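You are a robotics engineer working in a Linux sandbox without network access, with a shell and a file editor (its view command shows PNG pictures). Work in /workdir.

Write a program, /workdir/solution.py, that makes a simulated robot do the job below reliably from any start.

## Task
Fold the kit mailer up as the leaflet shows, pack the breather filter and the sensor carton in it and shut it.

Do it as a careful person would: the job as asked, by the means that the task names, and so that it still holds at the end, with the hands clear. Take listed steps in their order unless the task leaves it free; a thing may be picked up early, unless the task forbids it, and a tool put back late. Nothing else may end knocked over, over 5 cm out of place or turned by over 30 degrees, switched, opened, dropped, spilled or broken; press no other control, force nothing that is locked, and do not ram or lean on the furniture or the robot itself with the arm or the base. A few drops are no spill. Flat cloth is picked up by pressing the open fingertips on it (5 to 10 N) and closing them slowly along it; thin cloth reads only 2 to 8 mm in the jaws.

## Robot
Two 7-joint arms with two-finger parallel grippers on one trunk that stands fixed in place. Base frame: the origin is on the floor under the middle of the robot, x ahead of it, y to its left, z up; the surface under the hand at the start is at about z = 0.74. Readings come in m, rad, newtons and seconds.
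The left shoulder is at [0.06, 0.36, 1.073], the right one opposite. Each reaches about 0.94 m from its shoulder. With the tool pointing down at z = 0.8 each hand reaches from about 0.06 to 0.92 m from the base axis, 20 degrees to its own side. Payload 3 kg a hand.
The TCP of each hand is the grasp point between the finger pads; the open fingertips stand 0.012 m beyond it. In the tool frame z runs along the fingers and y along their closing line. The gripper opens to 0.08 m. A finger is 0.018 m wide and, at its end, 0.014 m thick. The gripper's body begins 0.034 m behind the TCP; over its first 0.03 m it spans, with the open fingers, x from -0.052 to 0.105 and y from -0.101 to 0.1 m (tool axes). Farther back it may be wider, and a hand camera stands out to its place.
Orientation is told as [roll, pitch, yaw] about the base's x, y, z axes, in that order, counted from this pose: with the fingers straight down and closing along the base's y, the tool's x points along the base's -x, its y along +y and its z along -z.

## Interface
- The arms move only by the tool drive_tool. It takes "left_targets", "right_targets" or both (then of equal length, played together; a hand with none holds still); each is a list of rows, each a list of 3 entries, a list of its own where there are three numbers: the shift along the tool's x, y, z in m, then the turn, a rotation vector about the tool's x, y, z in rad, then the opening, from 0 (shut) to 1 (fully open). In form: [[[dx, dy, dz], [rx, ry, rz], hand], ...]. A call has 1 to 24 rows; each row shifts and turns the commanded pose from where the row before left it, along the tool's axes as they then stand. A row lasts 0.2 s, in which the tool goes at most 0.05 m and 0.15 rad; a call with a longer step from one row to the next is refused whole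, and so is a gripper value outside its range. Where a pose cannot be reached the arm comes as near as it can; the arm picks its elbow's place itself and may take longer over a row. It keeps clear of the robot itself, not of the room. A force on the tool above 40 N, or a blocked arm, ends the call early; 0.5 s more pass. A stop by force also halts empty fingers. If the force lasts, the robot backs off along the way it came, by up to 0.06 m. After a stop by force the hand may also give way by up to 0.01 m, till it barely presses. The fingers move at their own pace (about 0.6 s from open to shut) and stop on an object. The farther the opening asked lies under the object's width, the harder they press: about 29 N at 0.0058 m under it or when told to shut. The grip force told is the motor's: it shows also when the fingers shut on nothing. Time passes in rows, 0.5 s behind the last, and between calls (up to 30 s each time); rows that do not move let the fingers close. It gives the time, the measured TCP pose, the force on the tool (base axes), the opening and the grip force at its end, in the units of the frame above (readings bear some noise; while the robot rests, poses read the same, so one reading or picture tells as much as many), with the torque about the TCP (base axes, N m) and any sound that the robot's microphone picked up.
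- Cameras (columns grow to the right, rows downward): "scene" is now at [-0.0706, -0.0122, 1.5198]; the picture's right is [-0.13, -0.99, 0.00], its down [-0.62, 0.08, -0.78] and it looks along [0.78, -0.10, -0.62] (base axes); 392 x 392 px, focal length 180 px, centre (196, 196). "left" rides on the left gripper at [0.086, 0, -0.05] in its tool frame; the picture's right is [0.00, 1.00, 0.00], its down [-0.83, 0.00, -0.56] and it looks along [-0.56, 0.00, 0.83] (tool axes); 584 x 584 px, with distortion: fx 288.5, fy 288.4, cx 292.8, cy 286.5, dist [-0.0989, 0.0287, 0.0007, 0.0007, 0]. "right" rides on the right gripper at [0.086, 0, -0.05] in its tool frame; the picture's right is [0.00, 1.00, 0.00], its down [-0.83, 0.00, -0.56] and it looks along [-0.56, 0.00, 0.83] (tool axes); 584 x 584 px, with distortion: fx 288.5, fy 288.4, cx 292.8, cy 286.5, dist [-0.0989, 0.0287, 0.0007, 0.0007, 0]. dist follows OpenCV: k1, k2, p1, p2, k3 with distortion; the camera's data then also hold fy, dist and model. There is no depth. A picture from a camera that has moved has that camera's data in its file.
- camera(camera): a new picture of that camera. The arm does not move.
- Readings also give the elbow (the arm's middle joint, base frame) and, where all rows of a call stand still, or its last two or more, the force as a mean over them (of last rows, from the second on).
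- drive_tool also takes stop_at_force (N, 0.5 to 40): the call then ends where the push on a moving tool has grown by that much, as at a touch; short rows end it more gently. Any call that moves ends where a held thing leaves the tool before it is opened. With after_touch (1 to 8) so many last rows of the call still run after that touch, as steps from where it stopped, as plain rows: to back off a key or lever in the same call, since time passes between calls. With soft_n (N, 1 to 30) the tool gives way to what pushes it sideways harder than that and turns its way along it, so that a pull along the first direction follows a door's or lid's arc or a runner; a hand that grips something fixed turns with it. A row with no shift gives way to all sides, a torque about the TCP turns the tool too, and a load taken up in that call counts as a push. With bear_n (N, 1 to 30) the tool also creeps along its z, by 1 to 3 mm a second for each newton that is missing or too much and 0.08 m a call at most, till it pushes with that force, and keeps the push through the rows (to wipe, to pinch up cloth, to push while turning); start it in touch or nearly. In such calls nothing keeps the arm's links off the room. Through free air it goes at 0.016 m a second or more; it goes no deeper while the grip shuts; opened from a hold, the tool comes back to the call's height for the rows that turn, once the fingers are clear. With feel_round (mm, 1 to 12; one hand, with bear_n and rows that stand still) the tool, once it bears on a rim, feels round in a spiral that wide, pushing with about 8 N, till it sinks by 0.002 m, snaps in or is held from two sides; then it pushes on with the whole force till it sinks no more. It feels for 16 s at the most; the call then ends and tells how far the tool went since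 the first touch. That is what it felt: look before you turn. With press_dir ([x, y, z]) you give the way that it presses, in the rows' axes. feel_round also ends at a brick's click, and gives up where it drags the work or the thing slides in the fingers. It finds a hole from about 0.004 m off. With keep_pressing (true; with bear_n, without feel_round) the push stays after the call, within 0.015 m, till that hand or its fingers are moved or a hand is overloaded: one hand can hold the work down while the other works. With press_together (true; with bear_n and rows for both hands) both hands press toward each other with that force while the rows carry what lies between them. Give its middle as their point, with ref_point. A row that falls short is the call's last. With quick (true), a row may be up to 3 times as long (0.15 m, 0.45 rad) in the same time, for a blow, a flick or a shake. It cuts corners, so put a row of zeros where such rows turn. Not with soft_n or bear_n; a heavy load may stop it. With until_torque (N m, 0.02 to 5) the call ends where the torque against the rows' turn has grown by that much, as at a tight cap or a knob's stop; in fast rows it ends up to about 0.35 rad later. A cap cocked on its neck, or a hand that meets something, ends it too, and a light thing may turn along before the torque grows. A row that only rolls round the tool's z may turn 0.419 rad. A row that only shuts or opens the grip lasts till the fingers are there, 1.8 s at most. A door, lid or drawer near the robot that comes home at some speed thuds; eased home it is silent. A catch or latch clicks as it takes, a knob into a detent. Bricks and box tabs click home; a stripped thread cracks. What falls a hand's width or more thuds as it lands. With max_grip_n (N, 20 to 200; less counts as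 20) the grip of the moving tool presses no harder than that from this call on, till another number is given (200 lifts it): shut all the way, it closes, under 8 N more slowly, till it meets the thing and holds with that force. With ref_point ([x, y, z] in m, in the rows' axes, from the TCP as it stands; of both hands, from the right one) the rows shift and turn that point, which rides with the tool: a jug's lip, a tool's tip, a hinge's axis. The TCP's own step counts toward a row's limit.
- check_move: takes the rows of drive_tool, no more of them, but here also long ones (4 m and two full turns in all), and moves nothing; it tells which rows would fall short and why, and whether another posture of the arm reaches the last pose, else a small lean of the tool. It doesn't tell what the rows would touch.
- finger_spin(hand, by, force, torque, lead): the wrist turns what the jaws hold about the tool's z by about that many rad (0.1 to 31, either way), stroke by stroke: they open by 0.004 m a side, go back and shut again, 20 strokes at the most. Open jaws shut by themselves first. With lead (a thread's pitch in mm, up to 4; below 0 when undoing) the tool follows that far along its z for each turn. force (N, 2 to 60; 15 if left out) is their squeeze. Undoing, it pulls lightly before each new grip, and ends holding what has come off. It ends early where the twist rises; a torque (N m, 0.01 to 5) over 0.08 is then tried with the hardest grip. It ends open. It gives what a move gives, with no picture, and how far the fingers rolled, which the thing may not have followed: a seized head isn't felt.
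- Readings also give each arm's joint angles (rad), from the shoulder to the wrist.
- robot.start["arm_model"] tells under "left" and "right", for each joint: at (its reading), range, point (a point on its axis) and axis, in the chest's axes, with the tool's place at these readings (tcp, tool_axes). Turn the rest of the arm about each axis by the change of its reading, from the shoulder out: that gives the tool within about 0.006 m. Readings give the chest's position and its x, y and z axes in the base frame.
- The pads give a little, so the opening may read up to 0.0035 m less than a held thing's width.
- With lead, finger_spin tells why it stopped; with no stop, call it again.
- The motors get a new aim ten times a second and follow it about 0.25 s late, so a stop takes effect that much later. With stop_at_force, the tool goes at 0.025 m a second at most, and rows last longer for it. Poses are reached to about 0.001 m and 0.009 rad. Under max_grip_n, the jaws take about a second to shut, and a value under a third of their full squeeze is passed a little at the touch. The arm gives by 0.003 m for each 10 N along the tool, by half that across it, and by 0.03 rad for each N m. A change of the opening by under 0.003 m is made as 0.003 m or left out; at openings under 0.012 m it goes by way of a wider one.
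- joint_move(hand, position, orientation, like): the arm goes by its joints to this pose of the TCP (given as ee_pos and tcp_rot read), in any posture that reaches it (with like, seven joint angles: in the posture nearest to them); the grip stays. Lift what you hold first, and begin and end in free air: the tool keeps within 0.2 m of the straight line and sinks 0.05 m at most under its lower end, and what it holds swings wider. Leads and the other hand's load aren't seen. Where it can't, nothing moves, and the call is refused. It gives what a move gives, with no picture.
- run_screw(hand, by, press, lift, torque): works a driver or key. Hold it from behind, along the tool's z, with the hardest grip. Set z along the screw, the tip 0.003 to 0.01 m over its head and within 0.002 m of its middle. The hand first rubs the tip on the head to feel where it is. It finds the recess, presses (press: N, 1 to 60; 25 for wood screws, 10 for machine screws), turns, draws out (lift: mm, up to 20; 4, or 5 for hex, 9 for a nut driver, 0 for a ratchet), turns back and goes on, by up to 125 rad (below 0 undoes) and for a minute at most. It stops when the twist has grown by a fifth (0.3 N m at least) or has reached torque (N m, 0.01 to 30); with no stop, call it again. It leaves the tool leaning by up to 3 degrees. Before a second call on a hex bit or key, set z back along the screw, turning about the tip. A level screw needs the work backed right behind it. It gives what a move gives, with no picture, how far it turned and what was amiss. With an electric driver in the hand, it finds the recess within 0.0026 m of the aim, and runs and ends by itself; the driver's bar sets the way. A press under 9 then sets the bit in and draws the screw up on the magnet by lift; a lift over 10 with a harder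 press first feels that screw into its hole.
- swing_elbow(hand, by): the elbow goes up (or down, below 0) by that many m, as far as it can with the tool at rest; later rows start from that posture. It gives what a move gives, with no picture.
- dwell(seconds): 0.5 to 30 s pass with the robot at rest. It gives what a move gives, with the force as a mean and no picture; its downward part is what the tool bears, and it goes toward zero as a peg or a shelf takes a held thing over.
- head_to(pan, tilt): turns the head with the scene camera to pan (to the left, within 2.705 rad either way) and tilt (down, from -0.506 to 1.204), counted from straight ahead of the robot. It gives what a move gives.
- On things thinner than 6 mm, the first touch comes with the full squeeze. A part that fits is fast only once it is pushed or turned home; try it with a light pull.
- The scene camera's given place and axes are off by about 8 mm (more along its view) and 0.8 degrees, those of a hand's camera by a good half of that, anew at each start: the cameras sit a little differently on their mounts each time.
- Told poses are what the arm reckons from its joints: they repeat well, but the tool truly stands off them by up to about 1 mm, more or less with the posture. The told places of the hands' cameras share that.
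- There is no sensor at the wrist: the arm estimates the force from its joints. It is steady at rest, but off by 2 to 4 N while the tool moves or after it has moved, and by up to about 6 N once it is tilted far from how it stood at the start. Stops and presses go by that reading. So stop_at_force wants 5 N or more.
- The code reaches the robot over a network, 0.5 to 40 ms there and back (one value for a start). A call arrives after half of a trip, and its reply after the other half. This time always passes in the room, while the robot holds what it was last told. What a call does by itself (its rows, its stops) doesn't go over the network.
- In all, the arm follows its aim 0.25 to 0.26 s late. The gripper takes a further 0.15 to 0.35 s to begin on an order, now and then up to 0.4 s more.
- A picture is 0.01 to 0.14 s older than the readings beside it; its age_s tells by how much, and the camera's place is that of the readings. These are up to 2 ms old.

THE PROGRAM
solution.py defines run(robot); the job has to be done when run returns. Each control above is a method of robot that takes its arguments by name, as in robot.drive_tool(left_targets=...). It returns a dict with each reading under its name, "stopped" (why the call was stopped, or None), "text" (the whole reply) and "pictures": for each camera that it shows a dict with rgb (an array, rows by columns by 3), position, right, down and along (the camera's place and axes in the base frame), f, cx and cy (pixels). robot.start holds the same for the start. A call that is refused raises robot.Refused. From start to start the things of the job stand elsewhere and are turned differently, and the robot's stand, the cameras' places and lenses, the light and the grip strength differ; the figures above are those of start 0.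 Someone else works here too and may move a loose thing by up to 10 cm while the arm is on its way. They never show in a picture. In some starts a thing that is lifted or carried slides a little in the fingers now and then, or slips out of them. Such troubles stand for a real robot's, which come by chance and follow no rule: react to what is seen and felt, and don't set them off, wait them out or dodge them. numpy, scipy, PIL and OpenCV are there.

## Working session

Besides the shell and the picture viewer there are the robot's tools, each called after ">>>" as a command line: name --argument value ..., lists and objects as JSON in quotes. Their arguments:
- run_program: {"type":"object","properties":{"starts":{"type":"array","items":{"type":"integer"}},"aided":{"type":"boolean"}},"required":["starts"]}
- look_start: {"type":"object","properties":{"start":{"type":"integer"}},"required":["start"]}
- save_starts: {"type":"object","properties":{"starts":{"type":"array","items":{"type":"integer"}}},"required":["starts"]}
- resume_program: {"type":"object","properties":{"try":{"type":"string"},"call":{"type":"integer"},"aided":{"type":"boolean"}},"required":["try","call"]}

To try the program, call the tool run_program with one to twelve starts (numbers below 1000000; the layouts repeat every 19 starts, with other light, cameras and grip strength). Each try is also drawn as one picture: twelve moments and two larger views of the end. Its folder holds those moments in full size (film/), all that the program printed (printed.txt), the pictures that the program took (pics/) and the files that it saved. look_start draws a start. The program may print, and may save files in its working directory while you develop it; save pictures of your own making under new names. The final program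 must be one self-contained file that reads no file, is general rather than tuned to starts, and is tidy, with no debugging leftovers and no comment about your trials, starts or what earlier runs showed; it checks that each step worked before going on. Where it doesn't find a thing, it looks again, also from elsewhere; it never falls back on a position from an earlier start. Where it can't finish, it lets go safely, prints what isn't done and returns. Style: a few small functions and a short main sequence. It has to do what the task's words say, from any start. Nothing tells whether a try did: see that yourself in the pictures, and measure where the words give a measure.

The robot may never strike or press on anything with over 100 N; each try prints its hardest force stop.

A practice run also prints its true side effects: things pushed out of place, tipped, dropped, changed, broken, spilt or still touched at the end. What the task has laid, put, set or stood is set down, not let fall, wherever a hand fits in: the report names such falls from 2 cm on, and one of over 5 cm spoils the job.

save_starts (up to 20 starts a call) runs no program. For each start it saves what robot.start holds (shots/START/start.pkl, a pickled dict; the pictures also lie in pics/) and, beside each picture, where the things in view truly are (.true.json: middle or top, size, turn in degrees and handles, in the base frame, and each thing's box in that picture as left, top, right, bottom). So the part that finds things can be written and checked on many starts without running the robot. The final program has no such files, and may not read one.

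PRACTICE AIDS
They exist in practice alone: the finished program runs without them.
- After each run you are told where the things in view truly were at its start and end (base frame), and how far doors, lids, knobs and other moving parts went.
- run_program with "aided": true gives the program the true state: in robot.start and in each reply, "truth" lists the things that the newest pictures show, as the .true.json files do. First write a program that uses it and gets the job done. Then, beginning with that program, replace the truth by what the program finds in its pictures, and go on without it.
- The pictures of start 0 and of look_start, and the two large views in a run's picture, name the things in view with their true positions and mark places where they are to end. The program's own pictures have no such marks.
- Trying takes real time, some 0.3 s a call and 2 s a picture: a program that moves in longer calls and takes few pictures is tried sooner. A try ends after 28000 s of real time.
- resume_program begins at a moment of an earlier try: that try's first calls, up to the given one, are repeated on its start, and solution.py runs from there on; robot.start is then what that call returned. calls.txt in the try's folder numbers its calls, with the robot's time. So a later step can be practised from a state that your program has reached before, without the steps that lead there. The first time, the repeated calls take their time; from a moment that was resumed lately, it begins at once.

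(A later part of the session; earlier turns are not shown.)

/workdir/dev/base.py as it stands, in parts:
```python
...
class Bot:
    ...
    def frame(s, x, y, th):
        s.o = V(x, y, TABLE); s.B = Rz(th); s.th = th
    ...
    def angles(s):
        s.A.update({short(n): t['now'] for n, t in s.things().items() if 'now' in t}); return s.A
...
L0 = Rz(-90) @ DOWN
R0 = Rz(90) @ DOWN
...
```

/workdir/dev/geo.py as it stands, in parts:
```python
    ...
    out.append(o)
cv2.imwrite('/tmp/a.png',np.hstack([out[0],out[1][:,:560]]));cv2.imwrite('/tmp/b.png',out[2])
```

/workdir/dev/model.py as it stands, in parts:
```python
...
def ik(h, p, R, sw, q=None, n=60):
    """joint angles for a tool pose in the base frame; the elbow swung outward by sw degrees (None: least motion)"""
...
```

View /tmp/top.png

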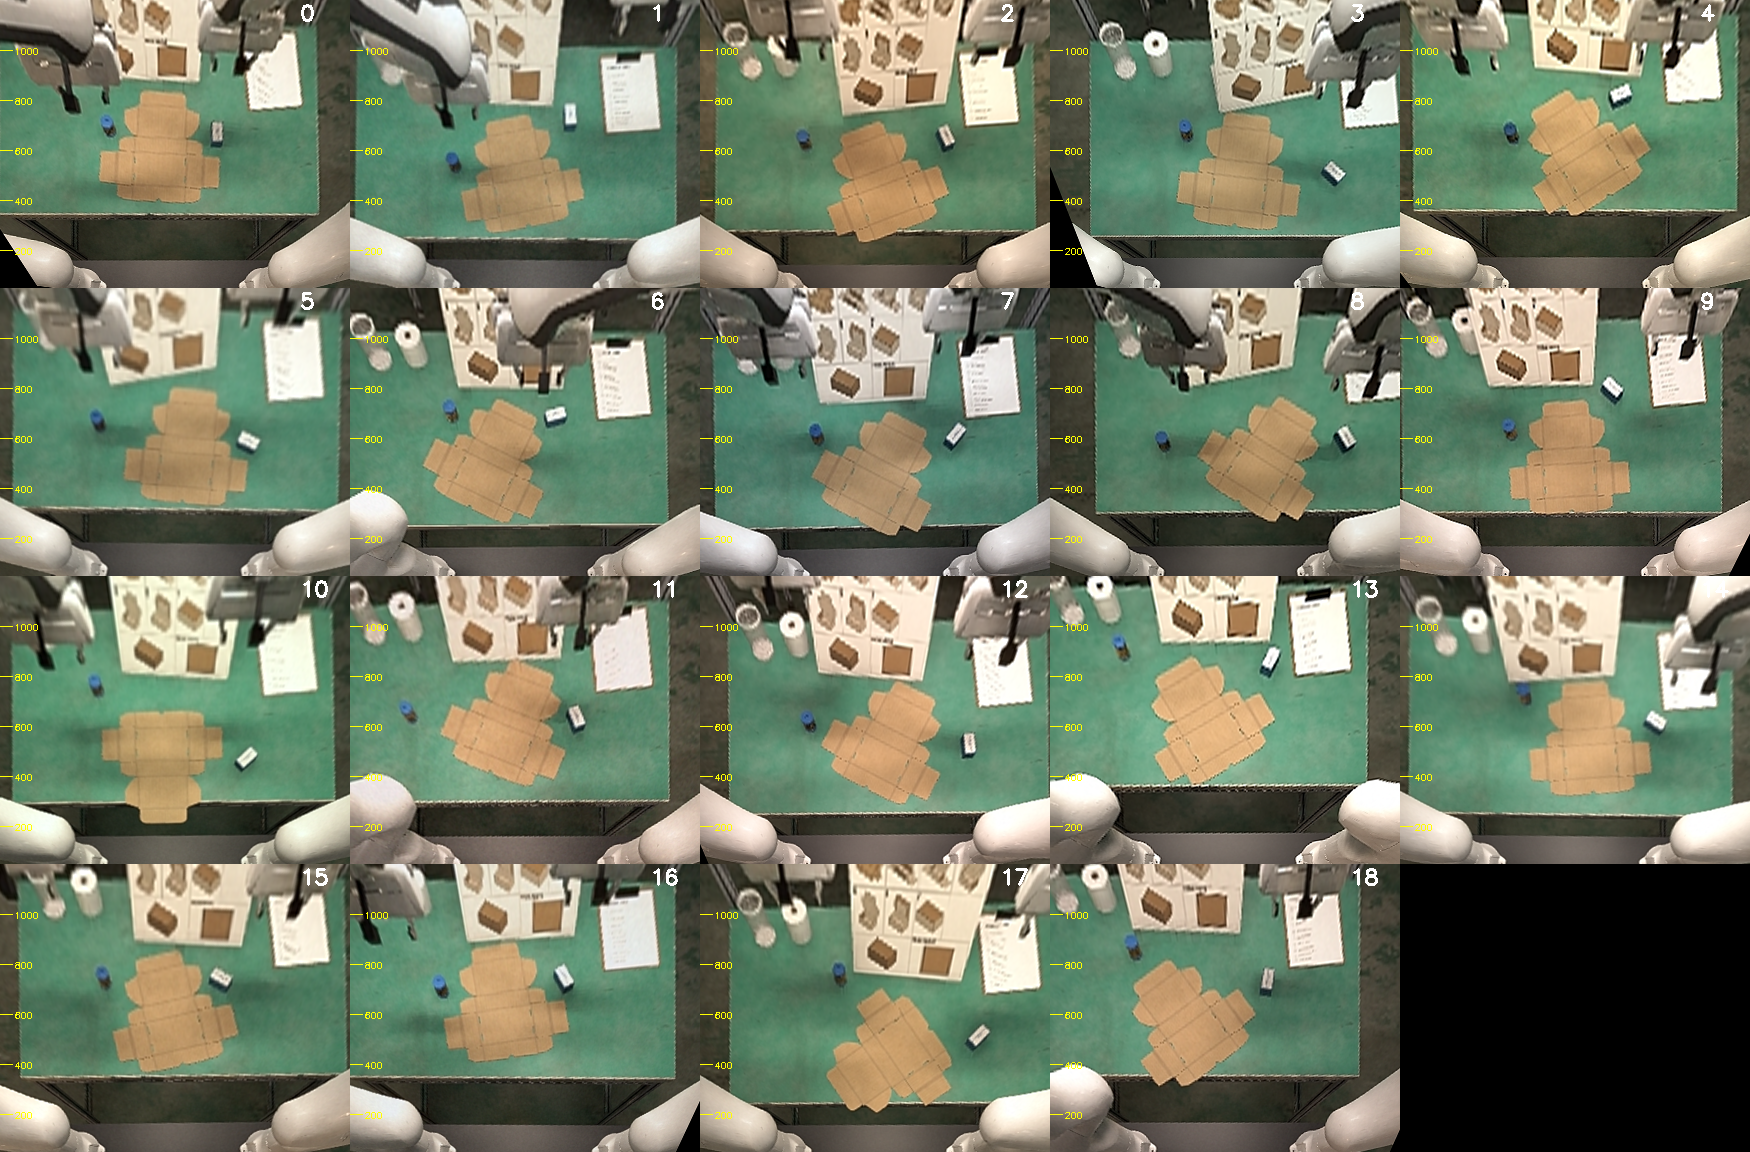

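>>> save_starts --starts '[19,20,21,22,23,24,25,26,27,28,29,30,31,32,33,34,35,36,37]'

```text
shots/19: start.pkl, pics/000_scene.true.json, pics/000_right.true.json, pics/000_left.true.json
shots/20: start.pkl, pics/000_scene.true.json, pics/000_right.true.json, pics/000_left.true.json
shots/21: start.pkl, pics/000_scene.true.json, pics/000_right.true.json, pics/000_left.true.json
shots/22: start.pkl, pics/000_scene.true.json, pics/000_right.true.json, pics/000_left.true.json
shots/23: start.pkl, pics/000_scene.true.json, pics/000_right.true.json, pics/000_left.true.json
shots/24: start.pkl, pics/000_scene.true.json, pics/000_right.true.json, pics/000_left.true.json
shots/25: start.pkl, pics/000_scene.true.json, pics/000_right.true.json, pics/000_left.true.json
shots/26: start.pkl, pics/000_scene.true.json, pics/000_right.true.json, pics/000_left.true.json
shots/27: start.pkl, pics/000_scene.true.json, pics/000_right.true.json, pics/000_left.true.json
shots/28: start.pkl, pics/000_scene.true.json, pics/000_right.true.json, pics/000_left.true.json
shots/29: start.pkl, pics/000_scene.true.json, pics/000_right.true.json, pics/000_left.true.json
shots/30: start.pkl, pics/000_scene.true.json, pics/000_right.true.json, pics/000_left.true.json
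shots/31: start.pkl, pics/000_scene.true.json, pics/000_right.true.json, pics/000_left.true.json
shots/32: start.pkl, pics/000_scene.true.json, pics/000_right.true.json, pics/000_left.true.json
shots/33: start.pkl, pics/000_scene.true.json, pics/000_right.true.json, pics/000_left.true.json
shots/34: start.pkl, pics/000_scene.true.json, pics/000_right.true.json, pics/000_left.true.json
shots/35: start.pkl, pics/000_scene.true.json, pics/000_right.true.json, pics/000_left.true.json
shots/36: start.pkl, pics/000_scene.true.json, pics/000_right.true.json, pics/000_left.true.json
shots/37: start.pkl, pics/000_scene.true.json, pics/000_right.true.json, pics/000_left.true.json
```

```bash
cd /workdir; for D in runs/0{2,3,4}*; do if grep -q "249.1" $D/solution.py 2>/dev/null; then echo $D $(sed -n '/^def main/,$p' $D/solution.py | grep -E "249|raise_back|RL =" | tr -d '\n' | cut -c1-200); fi; done | tail -22; cat runs/034_start0/log.txt | cut -c1-170 | head -20
```

```text
runs/031_start0 RL = Ry(-10) @ DOWN edge_lift(b, 'left', RL, (66.4, -60), (1, 0), 249.1, 45, 4.5) raise_back(b, 'left', -60)
runs/032_start0 RL = Ry(-10) @ DOWN edge_lift(b, 'left', RL, (66.4, -60), (1, 0), 249.1, 45, 4.5) raise_back(b, 'left', -60)
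runs/033_start0 RL = Ry(-10) @ DOWN edge_lift(b, 'left', RL, (66.4, -60), (1, 0), 249.1, 45, 4.5) raise_back(b, 'left', -60)
runs/034_start0 RL = Ry(-10) @ DOWN edge_lift(b, 'left', RL, (66.4, -60), (1, 0), 249.1, 45, 5.5) raise_back(b, 'left', -60)
runs/035_start0 hinge = (66.4, -50); out = (1, 0); r = 249.1
runs/036_start0 RL = Ry(-3) @ DOWN edge_lift(b, 'left', RL, (66.4, -50), (1, 0), 249.1, 55, 8) raise_back(b, 'left', -50)
runs/037_start0 RL = Ry(-4) @ L0 edge_lift(b, 'left', RL, (66.4, -50), (1, 0), 249.1, 55, 7) raise_back(b, 'left', -50)
runs/046_start0 raise_back(b, 'left', -50)
runs/047_start0
runs/048_start0
runs/049_start0
4/84s in fw=88 rfe=-17 | [-1.  1.  2.] 0 t0 | l [324.4 -57.8   2.9] F[7. 1. 0.]
5/85s z-0.0 fw=88 rfe=-17 | [-1.  1.  2.] 0 t0 | l [324.3 -57.8   7.1] F[7. 2. 0.]
6/86s up fw=88 rfe=-17 | [-1.  1.  2.] 0 t0 | l [311.7 -59.3  68.4] F[ 0.  1. -0.]
7/89s up fw=88 rfe=-17 | [-1.  1.  2.] 0 t0 | l [247.3 -59.9 177.3] F[ 1.  1. -0.]
8/90s free fw=88 rfe=-17 | [-1.  1.  2.] 0 t0 | l [346.  -59.4 188.1] F[1. 0. 0.]
11/93s up fw=88 rfe=-17 | [-1.  1.  2.] 0 t0 | l [266.7 -59.6 142.5] F[-0.  0. -0.] | r [   1.4 -191.8    5. ] F[-1. -1. 28.]
12/95s up fw=88 rfe=-17 | [-1.  1.  2.] 0 t0 | l [181.4 -60.1 208.3] F[-0. -1. -2.] | r [   1.4 -191.8    5. ] F[-1. -0. 26.]
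13/96s up fw=88 rfe=-17 | [-1.  1.  2.] 0 t0 | l [ 76.4 -60.3 223.4] F[ 1. -2. -1.] | r [   1.4 -191.8    5. ] F[-1. -1. 28.]
14/98s 120 fw=88 lfe=-17 rfe=-17 | [-1.  1.  2.] 0 t0 | l [-35.3 -61.2 190. ] F[ 0. -3.  0.] | r [   1.4 -191.8    5. ] F[-2. -0. 28.]
15/100s slid fw=88 lfe=-17 rfe=-17 | [-1.  1.  2.] 0 t0 | l [ 35.7 -61.   54.2] F[-1. -1. -2.] | r [   1.4 -191.8    5. ] F[-1. -0. 28.]
16/102s over fw=88 lfe=-17 rfe=-17 | [-1.  1.  2.] 0 t0 | l [ 26.5 -60.5  26.3] F[-0. -1. -1.] | r [   1.4 -191.8    5. ] F[-2. -0. 29.]
18/105s over fw=88 lfe=-17 rfe=-17 | [-1.  1.  2.] 0 t0 | l [ 24.6 -61.2  22.5] F[-0. -1. -1.] | r [   1.4 -191.8    5. ] F[-1. -1. 28.]
19/109s over fw=88 lfe=-17 rfe=-17 | [-1.  1.  2.] 0 t0 | l [ 24.8 -61.1  22.7] F[-1. -1. -1.] | r [   1.4 -191.8    5. ] F[-1. -1. 28.]
21/115s free fw=88 lfe=-17 rfe=-17 | [-1.  1.  2.] 0 t0 | l [203.6 -59.4 272.4] F[-1. -0. -1.] | r [   1.4 -191.8    5. ] F[-2. -1. 29.]
```

```bash
cd /workdir; for n in 035 036 037; do echo $n; cat runs/${n}_start0/log.txt | cut -c1-150 | head -9; done; python3 - <<'EOF'
import json,pickle,numpy as np
for n in (0,19,2,21,7,26,10,29,17,36):
    T={}
    for c in ('scene','left','right'):
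        d=json.load(open(f'shots/{n}/pics/000_{c}.true.json'))['things']
        T.update({t['name']:t for t in d})
    m=T['kit mailer']; s=pickle.load(open(f'shots/{n}/start.pkl','rb'))
    print(n,m['centre'],m['yaw'],T['breather filter']['centre'],T['sensor carton']['centre'],np.round(s['left_ee_pos'],2),s['head pan, tilt'],s['chest position'],T.get('leaflet'))
EOF
```

```text
035
above [325.4 -49.4   5.2] [-0.6  0.1  0.3] [-0.0, 0.0, -0.0, -0.0]
touch [325.3 -48.9   0.3] [ 0.  -0.6  2. ] [-0.0, 0.0, -0.0, -0.0]
in [314.7 -46.2   0.6] [10.3  2.9  0.4] [-0.0, 0.0, -0.0, -0.0]
0.5 [314.5 -46.1   1.5] [10.7  2.5 -0.4] [-0.0, 0.2, 0.1, -0.0]
1 [314.3 -46.3   4.1] [9.1 2.9 0. ] [0.0, 0.9, 0.3, -0.0]
2 [314.1 -46.1   8.8] [ 9.3  2.8 -0.3] [0.4, 1.5, 0.7, -0.0]
3 [313.7 -46.3  12.5] [10.4  2.7 -0.4] [0.7, 2.3, 1.2, -0.0]
5 [312.9 -46.4  21.5] [ 8.5  2.9 -0.6] [1.6, 3.6, 1.5, -0.0]
7 [311.9 -46.2  30.7] [10.   2.5 -0.3] [2.8, 4.9, 1.7, 0.0]
036
4/83s in fw=88 rfe=-17 | [-2. -0.  2.] 0 t0 | l [323.  -46.    1.1] F[12.  3.  0.]
5/84s z-1.5 fw=88 rfe=-17 | [-2. -0.  2.] 0 t0 | l [322.9 -46.1   6.7] F[11.  3.  0.]
6/86s up fw=88 rfe=-17 | [-2. -0.  2.] 0 t0 | l [305.1 -49.4  80.7] F[ 1. -0. -1.]
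7/89s up fw=88 rfe=-17 | [-2. -0.  2.] 0 t0 | l [212.5 -49.5 203.2] F[-0. -1. -0.]
8/91s free fw=88 rfe=-17 | [-2. -0.  2.] 0 t0 | l [312.2 -49.5 213. ] F[ 1.  0. -0.]
11/97s in fw=88 rfe=-17 | [-3. -0.  2.] 2 t0 | l [322.7 -48.7   1.2] F[10. -1.  2.]
12/98s z-1.5 fw=88 rfe=-17 | [-3. -0.  2.] 2 t0 | l [322.3 -48.4   4.9] F[10. -0. -1.]
13/100s up bw=10 fw=88 lid=11 rfe=-17 tf=3 | [-4. -0.  2.] 2 t0 | l [307.1 -48.9  81.5] F[ 5.  1. -0.]
14/103s up bw=37 fw=88 lid=23 rfe=-17 tf=5 | [-4. -0.  2.] 2 t0 | l [212.6 -50.2 202.3] F[ 2. -1. -0.]
037
4/83s in fw=88 rfe=-17 | [-1. -0.  2.] 0 t0 | l [328.2 -47.5   1.7] F[9. 1. 1.]
5/84s z-1.5  | [-1. -0.  2.] 0 t0 | l [327.9 -47.    6. ] F[8. 3. 0.]
6/86s up bw=9 lid=12 tf=4 | [-2. -0.  2.] 0 t0 | l [312.7 -47.2  83. ] F[8. 2. 1.]
7/89s up lid=5 | [-2. -0.  3.] 0 t0 | l [217.  -50.1 203.1] F[ 0.  0. -0.]
8/90s free fw=88 lid=5 rfe=-17 | [-2. -0.  3.] 0 t0 | l [316.6 -49.8 214.1] F[-0. -1. -1.]
11/96s in  | [-2. -0.  3.] 0 t0 | l [327.6 -48.6   1.5] F[10. -0.  2.]
12/97s z-1.5  | [-3. -0.  3.] 2 t0 | l [326.9 -47.5   5.2] F[8. 2. 0.]
13/99s up bw=7 lid=17 | [-3. -0.  2.] 2 t0 | l [310.6 -49.7  80.4] F[ 2.  1. -1.]
14/102s up bw=5 lid=6 | [-3. -0.  2.] 2 t0 | l [217.5 -49.9 202.6] F[ 0.  1. -1.]
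0 [0.53, 0.05, 0.741] -93.0 [0.686, 0.25, 0.76] [0.662, -0.178, 0.754] [0.47 0.21 1.05] [-0.129, 0.674] [-0.0, 0.0001, 1.0731] None
19 [0.53, 0.05, 0.741] -93.0 [0.686, 0.25, 0.76] [0.662, -0.178, 0.754] [0.52 0.31 1.05] [-0.04, 0.904] [0.0, 0.0, 1.073] None
2 [0.422, -0.05, 0.741] -69.0 [0.649, 0.281, 0.76] [0.664, -0.278, 0.754] [0.63 0.19 1.02] [0.07, 0.878] [0.0001, -0.0001, 1.0728] None
21 [0.422, -0.05, 0.741] -69.0 [0.649, 0.281, 0.76] [0.664, -0.278, 0.754] [0.6  0.23 1.06] [0.073, 0.906] [-0.0001, -0.0, 1.0731] {'name': 'leaflet', 'centre': [0.891, -0.064, 0.873], 'size': [0.42, 0.193, 0.265], 'yaw': -83.0, 'tilt': 0, 'foot_top_z': [0.74, 1.005], 'box': [262, 309, 594, 510]}
7 [0.393, 0.014, 0.741] -118.0 [0.605, 0.224, 0.76] [0.591, -0.316, 0.754] [0.54 0.23 1.01] [0.066, 0.923] [-0.0001, -0.0001, 1.073] {'name': 'leaflet', 'centre': [0.844, 0.006, 0.873], 'size': [0.42, 0.193, 0.265], 'yaw': -89.0, 'tilt': 0, 'foot_top_z': [0.74, 1.005], 'box': [304, 288, 594, 494]}
26 [0.393, 0.014, 0.741] -118.0 [0.605, 0.224, 0.76] [0.591, -0.316, 0.754] [0.52 0.27 0.98] [0.03, 0.813] [-0.0001, 0.0001, 1.073] {'name': 'leaflet', 'centre': [0.844, 0.006, 0.873], 'size': [0.42, 0.193, 0.265], 'yaw': -89.0, 'tilt': 0, 'foot_top_z': [0.74, 1.005], 'box': [303, 278, 597, 575]}
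10 [0.532, 0.044, 0.741] 91.0 [0.748, 0.299, 0.76] [0.458, -0.287, 0.754] [0.55 0.29 1.01] [0.028, 0.864] [-0.0002, 0.0, 1.0731] None
29 [0.532, 0.044, 0.741] 91.0 [0.748, 0.299, 0.76] [0.458, -0.287, 0.754] [0.59 0.36 1.06] [-0.049, 0.789] [0.0001, -0.0001, 1.0729] {'name': 'leaflet', 'centre': [0.901, -0.017, 0.873], 'size': [0.42, 0.193, 0.265], 'yaw': -95.0, 'tilt': 0, 'foot_top_z': [0.74, 1.005], 'box': [303, 283, 594, 519]}
17 [0.47, -0.099, 0.741] 35.0 [0.738, 0.15, 0.76] [0.493, -0.381, 0.754] [0.64 0.2  1.03] [-0.082, 0.908] [-0.0001, -0.0001, 1.073] None
36 [0.47, -0.099, 0.741] 35.0 [0.738, 0.15, 0.76] [0.493, -0.381, 0.754] [0.52 0.15 1.04] [-0.182, 0.963] [0.0001, -0.0, 1.0729] None
```

```bash
cd /workdir; cat dev/e14.py; python3 - <<'EOF'
import pickle,numpy as np,cv2
ims=[]
for n,c in ((2,'left'),(7,'right'),(21,'left'),(26,'right'),(8,'left'),(29,'left'),(33,'right'),(36,'left')):
    s=pickle.load(open(f'shots/{n}/start.pkl','rb')); p=s['pictures'][c]
    im=cv2.resize(p['rgb'][...,::-1],(400,400),interpolation=cv2.INTER_AREA); cv2.putText(im,f'{n}{c}',(5,20),0,.6,(255,255,255),2); ims.append(im)
print({k:(v if k!='rgb' else v.shape) for k,v in p.items()})
cv2.imwrite('/tmp/a.png',np.vstack([np.hstack(ims[:4]),np.hstack(ims[4:])]))
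EOF
```

```text
def main(b):
    b.frame(439.3, 55, 0.8)
    b.moved = ['left', 'right']
    b.wait(0.5); b.show('x')
    for h in b.moved: log(b.last[h + '_joint angles']); log([(b.B.T @ (p - b.o)).round().tolist() for p in fk(h, b.last[h + '_joint angles'])[0][3:5]])
    b.snap('scene')
    for h in b.moved: b.call('swing_elbow', hand=h, by=-0.06); b.show('swung')
    b.snap('scene')
{'position': array([0.4339, 0.1537, 1.0897]), 'right': array([ 3.e-04,  1.e+00, -4.e-04]), 'down': array([ 8.269e-01, -1.000e-04,  5.623e-01]), 'along': array([ 5.623e-01, -5.000e-04, -8.269e-01]), 'f': 288.5, 'cx': 292.8, 'cy': 286.5, 'fy': 288.4, 'dist': array([-0.0989,  0.0287,  0.0007,  0.0007,  0.    ]), 'model': 'radial', 'age_s': 0.028, 'rgb': (584, 584, 3)}
```

View /tmp/a.png

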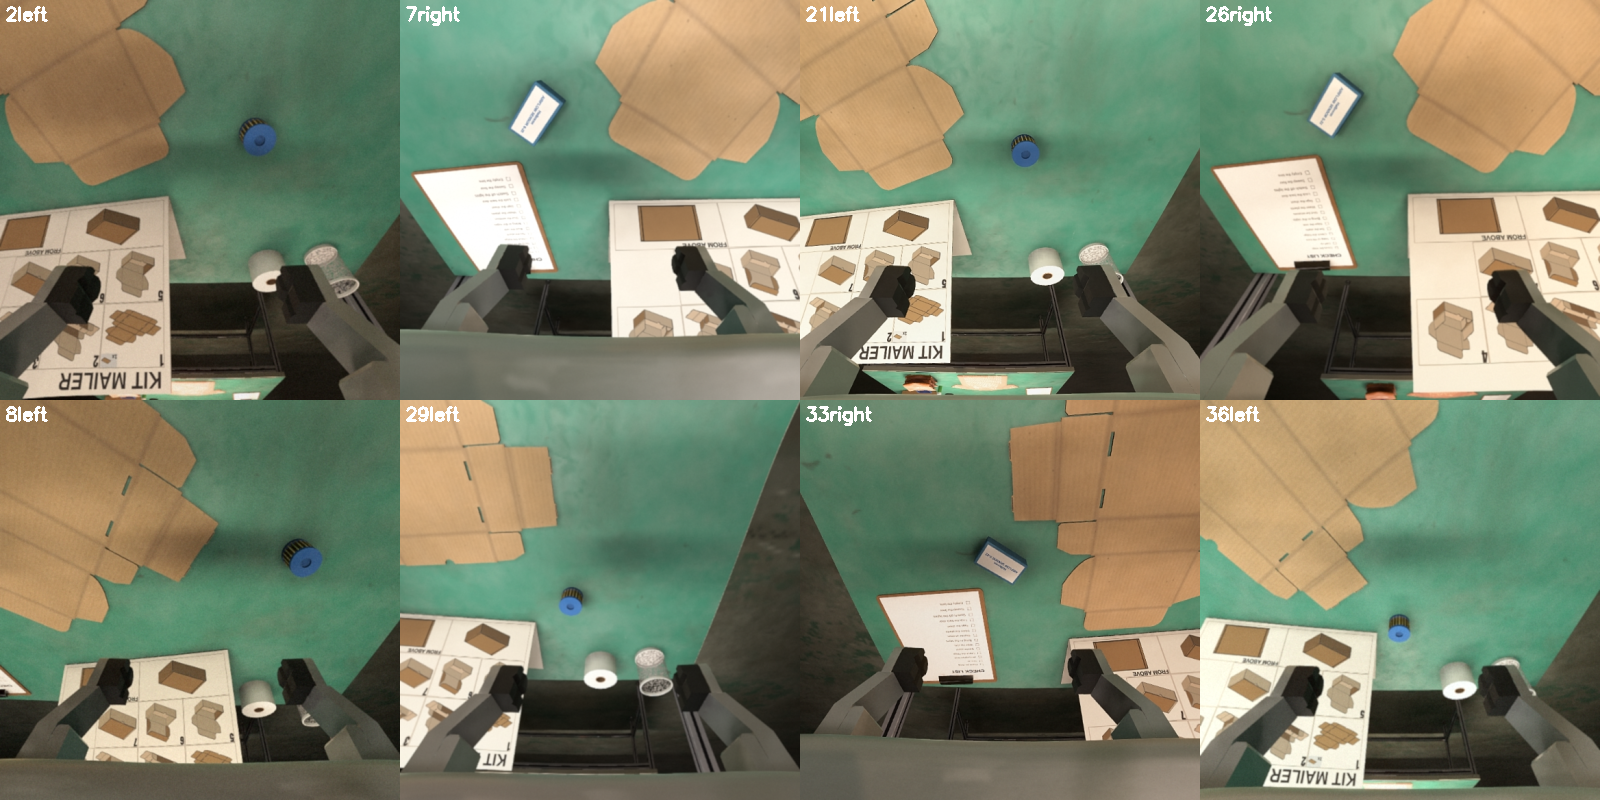

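```bash
cd /workdir; mkdir -p src; cat > src/a_geometry.py <<'EOF'
"""Fold the kit mailer, pack the filter and the carton in it and shut it.

Lengths are in mm and angles in degrees.  The steps are written in the mailer's own frame: its origin is
on the table under the middle of the floor panel, x leads toward the lid, y to the left and z up.
"""
import re

import cv2
import numpy as np
from scipy.optimize import least_squares
from scipy.spatial.transform import Rotation


class Failed(Exception):
    """A step did not work and could not be put right."""


# ---------------------------------------------------------------- geometry

def V(*numbers):
    return np.array(numbers, float)


def rot(axis, angle):
    return Rotation.from_euler(axis, angle, degrees=True).as_matrix()


def sin(angle):
    return np.sin(np.radians(angle))


def cos(angle):
    return np.cos(np.radians(angle))


def bearing(x, y):
    return np.degrees(np.arctan2(y, x))


TABLE = 740.0
UP = V(0, 0, 1)
HANDS = ('left', 'right')
SIDE = {'left': 1, 'right': -1}
OTHER = {'left': 'right', 'right': 'left'}
DOWN = np.diag([-1.0, 1.0, -1.0])                           # fingers down, closing along y
ACROSS = {h: rot('z', -90 * SIDE[h]) @ DOWN for h in HANDS}  # fingers down, closing along x, camera outward
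TIP = 12                                                    # the fingertips' reach beyond the TCP
FINGER = 14                                                 # a fingertip's thickness
CARD = 3
CREASE_X, EAR_Y, WALL_Y, WING_Y = 66.4, 105.0, 108.2, 97.0  # creases of the flat blank
LID_X, FLAP_X, END_X = 129.4, 259.0, 315.5


def blank_panels():
    """Each panel's parent, a point of its crease, the way it leads from there and its outline, lying flat."""
    def mirrored(*half):
        return list(half) + [(x, -y) for x, y in half[::-1]]

    panels = {
        'floor': (None, None, None, mirrored((-CREASE_X, WALL_Y), (CREASE_X, WALL_Y))),
        'front': ('floor', (-CREASE_X, 0), (-1, 0), mirrored((-CREASE_X, EAR_Y), (-LID_X, EAR_Y))),
        'back': ('floor', (CREASE_X, 0), (1, 0), mirrored((CREASE_X, EAR_Y), (LID_X, EAR_Y))),
        'lid': ('back', (LID_X, 0), (1, 0), mirrored((LID_X, WING_Y), (FLAP_X, WING_Y))),
        'flap': ('lid', (FLAP_X, 0), (1, 0), mirrored((FLAP_X, 92), (296, 92), (310, 86), (END_X, 72))),
    }
    ear = [(68, EAR_Y), (68, 166), (111, 166), (125, 140), (127, EAR_Y)]
    for hand, s in SIDE.items():
        for name, parent, outline in (
                ('front ear', 'front', [(-x, y) for x, y in ear]),
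                ('back ear', 'back', ear),
                ('outer', 'floor', [(-66, WALL_Y), (-66, 171.2), (66, 171.2), (66, WALL_Y)]),
                ('top', hand + ' outer', [(-66, 171.2), (-62, 178.2), (62, 178.2), (66, 171.2)]),
                ('inner', hand + ' top', [(-62, 178.2), (-59.5, 238), (59.5, 238), (62, 178.2)]),
                ('wing', 'lid', [(131, WING_Y), (137, 115), (155, 135), (185, 150), (233, 150), (250, WING_Y)])):
            panels[f'{hand} {name}'] = (parent, (0, s * outline[0][1]), (0, s), [(x, s * y) for x, y in outline])
    return panels


PANELS = blank_panels()


def folded(panel, points, angles):
    """Where points of a panel, given on the flat blank, are when the creases stand at these angles."""
    points = np.array(points, float)
    while panel != 'floor':
        parent, crease, way, _ = PANELS[panel]
        if angles.get(panel):
            centre = V(*crease, CARD / 2)
            turn = Rotation.from_rotvec(V(way[1], -way[0], 0) * np.radians(angles[panel]))
            points = (points - centre) @ turn.as_matrix().T + centre
        panel = parent
    return points


def to_base(place, points):
    """From the frame of a mailer at place (x, y, turn) to the robot's base frame."""
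    return np.asarray(points, float) @ rot('z', place[2]).T + V(place[0], place[1], TABLE)


def from_base(place, points):
    return (np.asarray(points, float) - V(place[0], place[1], TABLE)) @ rot('z', place[2])


def pose(point, axes, opening=None, at=(0, 0, TIP)):
    """The hand's pose with its own point `at` on `point`; with no opening given the fingers stay."""
    return V(*point) - axes @ V(*at), axes, opening


def shifted(old, by):
    return old[0] + V(*by), old[1], old[2]


def raised_to(height, old):
    """The pose lifted, if need be, till fingers, body and camera are that high above the table."""
    point, axes, opening = old
    parts = (((0, 0, 3), (9, opening / 2 + FINGER, 9)), ((0, 0, -20), (10, opening / 2 + 26, 14)),
             ((0, 0, -73), (22, 102, 39)), ((90, 0, -68), (17, 13, 17)))
    lowest = point[2] + min(axes[2] @ centre - np.abs(axes[2]) @ size for centre, size in parts)
    return shifted(old, UP * max(0, height - lowest))


def leading_edge(axes, way, opening=0):
    """The edge of the fingertips that leads when the hand goes that way."""
    x, y, _ = axes.T @ way
    return V(9 * np.sign(x), 0, TIP) if abs(x) > abs(y) else V(0, (FINGER + opening / 2) * np.sign(y), TIP)


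def arc(crease, way, radius, angle):
    """A point of a panel that has swung up from the table by that angle."""
    return V(*crease, CARD / 2) + radius * (V(*way, 0) * cos(angle) + UP * sin(angle))

EOF
python3 - <<'EOF'
exec(open('/workdir/dev/base.py').read()); exec(open('/workdir/dev/model.py').read())
for h,s,R in (('left',1,L0),('right',-1,R0)):
    for RR in (R,DOWN):
        q,e=ik(h,V(520,s*400,970),RR,50); print(h,q.round(2).tolist(),e)
EOF
grep -h -B1 -A3 "leaves\|left the\|slipp" runs/*/log.txt | head; head -c 1500 runs/062_start0/calls.txt | cut -c1-200; grep -h "^   !" runs/*/log.txt | cut -c1-130 | sed 's/[0-9.-]\+/N/g' | sort | uniq -c | sort -rn | head -20
```

```text
left [-1.74, 0.85, 1.73, 2.41, -0.95, 1.15, -0.98] 8.18391416673118e-05
left [-1.74, 0.85, 1.73, 2.41, -0.95, 1.15, 0.59] 4.066509797401826e-05
right [-1.74, 0.85, 1.73, 2.41, -0.95, 1.15, -0.98] 0.00016461491377299354
right [-1.74, 0.85, 1.73, 2.41, -0.95, 1.15, 0.59] 6.520067782200083e-06
1 0.1 s camera
2 3.3 s drive_tool
3 4.6 s drive_tool
4 5.7 s drive_tool
5 8.2 s drive_tool
6 9.2 s drive_tool
7 9.8 s drive_tool
8 9.8 s camera
9 11.6 s drive_tool
10 13.9 s drive_tool
11 16.4 s drive_tool
12 17.7 s drive_tool
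13 19.4 s drive_tool
14 21.9 s drive_tool
15 22.9 s drive_tool
16 24.2 s drive_tool
17 25.1 s drive_tool
18 27.0 s drive_tool
19 29.2 s drive_tool
20 30.7 s drive_tool
21 32.1 s drive_tool
22 32.9 s drive_tool
23 34.6 s drive_tool
24 36.3 s drive_tool
25 36.3 s camera
26 37.0 s drive_tool
27 38.5 s drive_tool
28 40.0 s drive_tool
29 40.0 s camera
30 42.3 s drive_tool
31 43.4 s drive_tool
32 45.9 s drive_tool
33 46.6 s drive_tool
34 47.4 s drive_tool
35 47.4 s camera
36 48.9 s drive_tool
37 52.4 s drive_tool
38 53.9 s dwell
39 54.8 s drive_tool
40 59.3 s dwell
41 61.5 s drive_tool
42 63.2 s drive_tool
43 64.1 s drive_tool
44 67.6 s drive_tool
45 67.6 s camera
46 68.9 s drive_tool
47 70.0 s drive_tool
48 72.5 s drive_tool
49 73.2 s drive_tool
50 73.9 s drive_tool
51 73.9 s camera
52 76.1 s drive_tool
53 78.4 s drive_tool
54 79.7 s drive_tool
55 83.1 s drive_tool
56 84.6 s drive_tool
57 86.7 s drive_tool
58 88.6 s drive_tool
59 89.9 s drive_tool
60 91.5 s drive_tool
61 93.0 s drive_tool
62 94.5 s dwell
63 95.9 s drive_tool
64 99.8 s drive_tool
65 101.5 s drive_tool
66 104.4 s drive_tool
67 107.2 s drive_tool
68 109.9 s drive_tool
69 112.6 s drive_tool
70 115.2 s drive_tool
71 117.1 s drive_tool
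72 118.0 s drive_tool
73 119.5 s dwell
74 120.7 s drive_tool
7
     46    ! left hand out of reach, approached as far as the arm can: row N (row N: the arm is stretched; short by N m and N rad)
      6    ! stops so far: N, the hardest at N N
      6    ! left hand out of reach, approached as far as the arm can: row N (row N: the arm would meet the other arm; short by N m an
      5    ! the left forearm leant on something, up to N N
      5    ! stopped in row N (left hand): the force on the tool passed its limit at N N (the readings are from after the stop); the comm
      4    ! stopped in row N (right hand): the force on the tool passed its limit at N N (the readings are from after the stop); the com
      3    ! right hand out of reach, approached as far as the arm can: row N (row N: the arm would meet the other arm; short by N m a
      2    ! stopped in row N (right hand): the force on the tool passed its limit at N N (the readings are from after the stop); the co
      2    ! stopped in row N (left hand): the force on the tool passed its limit at N N (the readings are from after the stop); the com
      2    ! right hand out of reach, approached as far as the arm can: row N (row N: the arm is stretched; short by N m and N rad)
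      1    ! stops so far: N, the hardest at N N stopped in row N (right hand): the force on the tool passed its limit at N N (the readi
      1    ! stopped in row N (left hand): the force on the tool passed its limit at N N (the readings are from after the stop) (hand on
      1    ! stopped in row N (left hand): the arm was blocked (arm near the other arm); the commanded pose is now the measured one
      1    ! right hand out of reach, approached as far as the arm can: row N (row N: the arm would meet the other arm; short by N m
      1    ! left hand out of reach, approached as far as the arm can: row N (row N: the arm would meet the robot's body; short by N m
      1    ! left hand out of reach, approached as far as the arm can: row N (row N: the arm would meet the other arm; short by N m and
      1    ! left hand out of reach, approached as far as the arm can: row N (row N: the arm is stretched; short by N m and N ra
      1    ! left hand out of reach, approached as far as the arm can: row N (row N: the arm can't take that pose from this posture; short
      1    ! heard: click, click
```

```bash
cd /workdir; cat > src/b_arms.py <<'EOF'

# ---------------------------------------------------------------- arms

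ELBOW_OUT = [-1.74, 0.85, 1.73, 2.41, -0.95, 1.15, -0.98]  # a posture that keeps the forearm off the lid


class Arms:
    """Moves the hands through poses given in the mailer's frame."""

    def __init__(self, robot):
        self.robot = robot
        self.reading = dict(robot.start)
        self.place = V(0, 0, 0)
        self.clicks = 0
        self.aim = {h: (*self.measured(h), min(self.width(h), 80)) for h in HANDS}

    def call(self, control, **arguments):
        reply = getattr(self.robot, control)(**arguments)
        self.reading.update(reply)
        self.clicks += sum(line.count('click') for line in reply['text'].splitlines() if line.startswith('heard'))
        return reply

    def measured(self, hand):
        axes = Rotation.from_euler('xyz', self.reading[hand + '_tcp_rot']).as_matrix() @ DOWN
        return V(*self.reading[hand + '_ee_pos']) * 1e3, axes

    def width(self, hand):
        return self.reading[hand + '_gripper_width'] * 1e3

    def force(self, hand):
        return V(*self.reading[hand + '_wrist_force']) @ rot('z', self.place[2])

    def pose(self, hand):
        point, axes, opening = self.aim[hand]
        return from_base(self.place, point), rot('z', -self.place[2]) @ axes, opening

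    def settle(self, hand):
        """Count on from where the hand really is."""
        self.aim[hand] = (*self.measured(hand), self.aim[hand][2])

    def plan(self, paths, step, turn):
        """Rows for each hand, and for each row the number of the pose that it leads to."""
        rows, leads_to = {h: [] for h in paths}, []
        for number, poses in enumerate(zip(*paths.values())):
            legs = {}
            for hand, (point, axes, opening) in zip(paths, poses):
                start, start_axes, held = self.aim[hand]
                self.aim[hand] = (point, axes, held if opening is None else opening)
                legs[hand] = (start_axes, point - start, Rotation.from_matrix(start_axes.T @ axes).as_rotvec())
            count = max(1, *(int(np.ceil(max(np.linalg.norm(shift) / step, np.degrees(np.linalg.norm(spin)) / turn) - 1e-6))
                             for _, shift, spin in legs.values()))
            for hand, (axes, shift, spin) in legs.items():
                for k in range(count):
                    now = axes @ Rotation.from_rotvec(spin * k / count).as_matrix()
                    rows[hand].append([(shift @ now / count / 1e3).tolist(), (spin / count).tolist(), self.aim[hand][2] / 80])
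            leads_to += [number] * count
        return rows, leads_to

    def drive(self, paths, step, turn, options):
        """Returns None, or the number of the pose on the way to which the robot stopped."""
        rows, leads_to = self.plan(paths, step, turn)
        for first in range(0, len(leads_to), 24):
            reply = self.call('drive_tool', **{h + '_targets': rows[h][first:first + 24] for h in paths}, **options)
            if reply['stopped']:
                row = re.search(r'in row (\d+)', reply['text'])
                return leads_to[min(first + (int(row[1]) - 1 if row else 0), len(leads_to) - 1)]
        return None

    def move(self, step=40, turn=7.5, options=None, **paths):
        """Lead the hands through their poses, at most `step` mm and `turn` degrees a row; go on after a stop."""
        paths = {h: [(to_base(self.place, p), rot('z', self.place[2]) @ axes, opening)
                     for p, axes, opening in (path if isinstance(path, list) else [path])] for h, path in paths.items()}
        for _ in range(3):
            stopped_at = self.drive(paths, step, turn, options or {})
            if stopped_at is None:
                break
            left = len(next(iter(paths.values()))) - stopped_at
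            paths = {h: paths[h][stopped_at:] if h in paths else [self.aim[h]] * left for h in HANDS}
            for hand in HANDS:
                self.settle(hand)
        else:
            raise Failed('a hand is blocked')
        for hand in paths:
            if np.linalg.norm(self.measured(hand)[0] - self.aim[hand][0]) > 18:
                self.settle(hand)
                raise Failed(f'the {hand} hand did not get to its place')

    def nudge(self, hand, by, step=15):
        self.move(step, **{hand: shifted(self.pose(hand), by)})

    def grip(self, hand, opening, **options):
        self.move(options=options, **{hand: (*self.pose(hand)[:2], opening)})

    def wait(self, seconds):
        self.call('dwell', seconds=seconds)

    def home(self, hand):
        """Out to the side, with the elbow swung outward."""
        point = V(520, 400 * SIDE[hand], TABLE + 240)
        self.call('joint_move', hand=hand, position=(point / 1e3).tolist(), like=ELBOW_OUT,
                  orientation=Rotation.from_matrix(ACROSS[hand] @ DOWN.T).as_euler('xyz').tolist())
        self.settle(hand)

EOF
cat > dev/survey.py <<'EOF'

import pickle
def run(robot):
    a = Arms(robot); out = []
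    def snap(*cams):
        for c in cams:
            r = a.call('camera', camera=c); out.append((c, r['pictures'][c], r.get('truth')))
    for h in HANDS: a.home(h)
    a.call('head_to', pan=0, tilt=0.9); snap('scene')
    a.move(**{h: pose((560, SIDE[h] * 230, 330), ACROSS[h], 80) for h in HANDS}); snap(*HANDS)
    a.move(**{h: pose((430, SIDE[h] * 160, 330), DOWN, 80) for h in HANDS}); snap(*HANDS)
    pickle.dump(out, open('survey.pkl', 'wb')); print(a.reading['text'])
EOF
cat src/a_geometry.py src/b_arms.py dev/survey.py > solution.py
```

```text
(no output)
```

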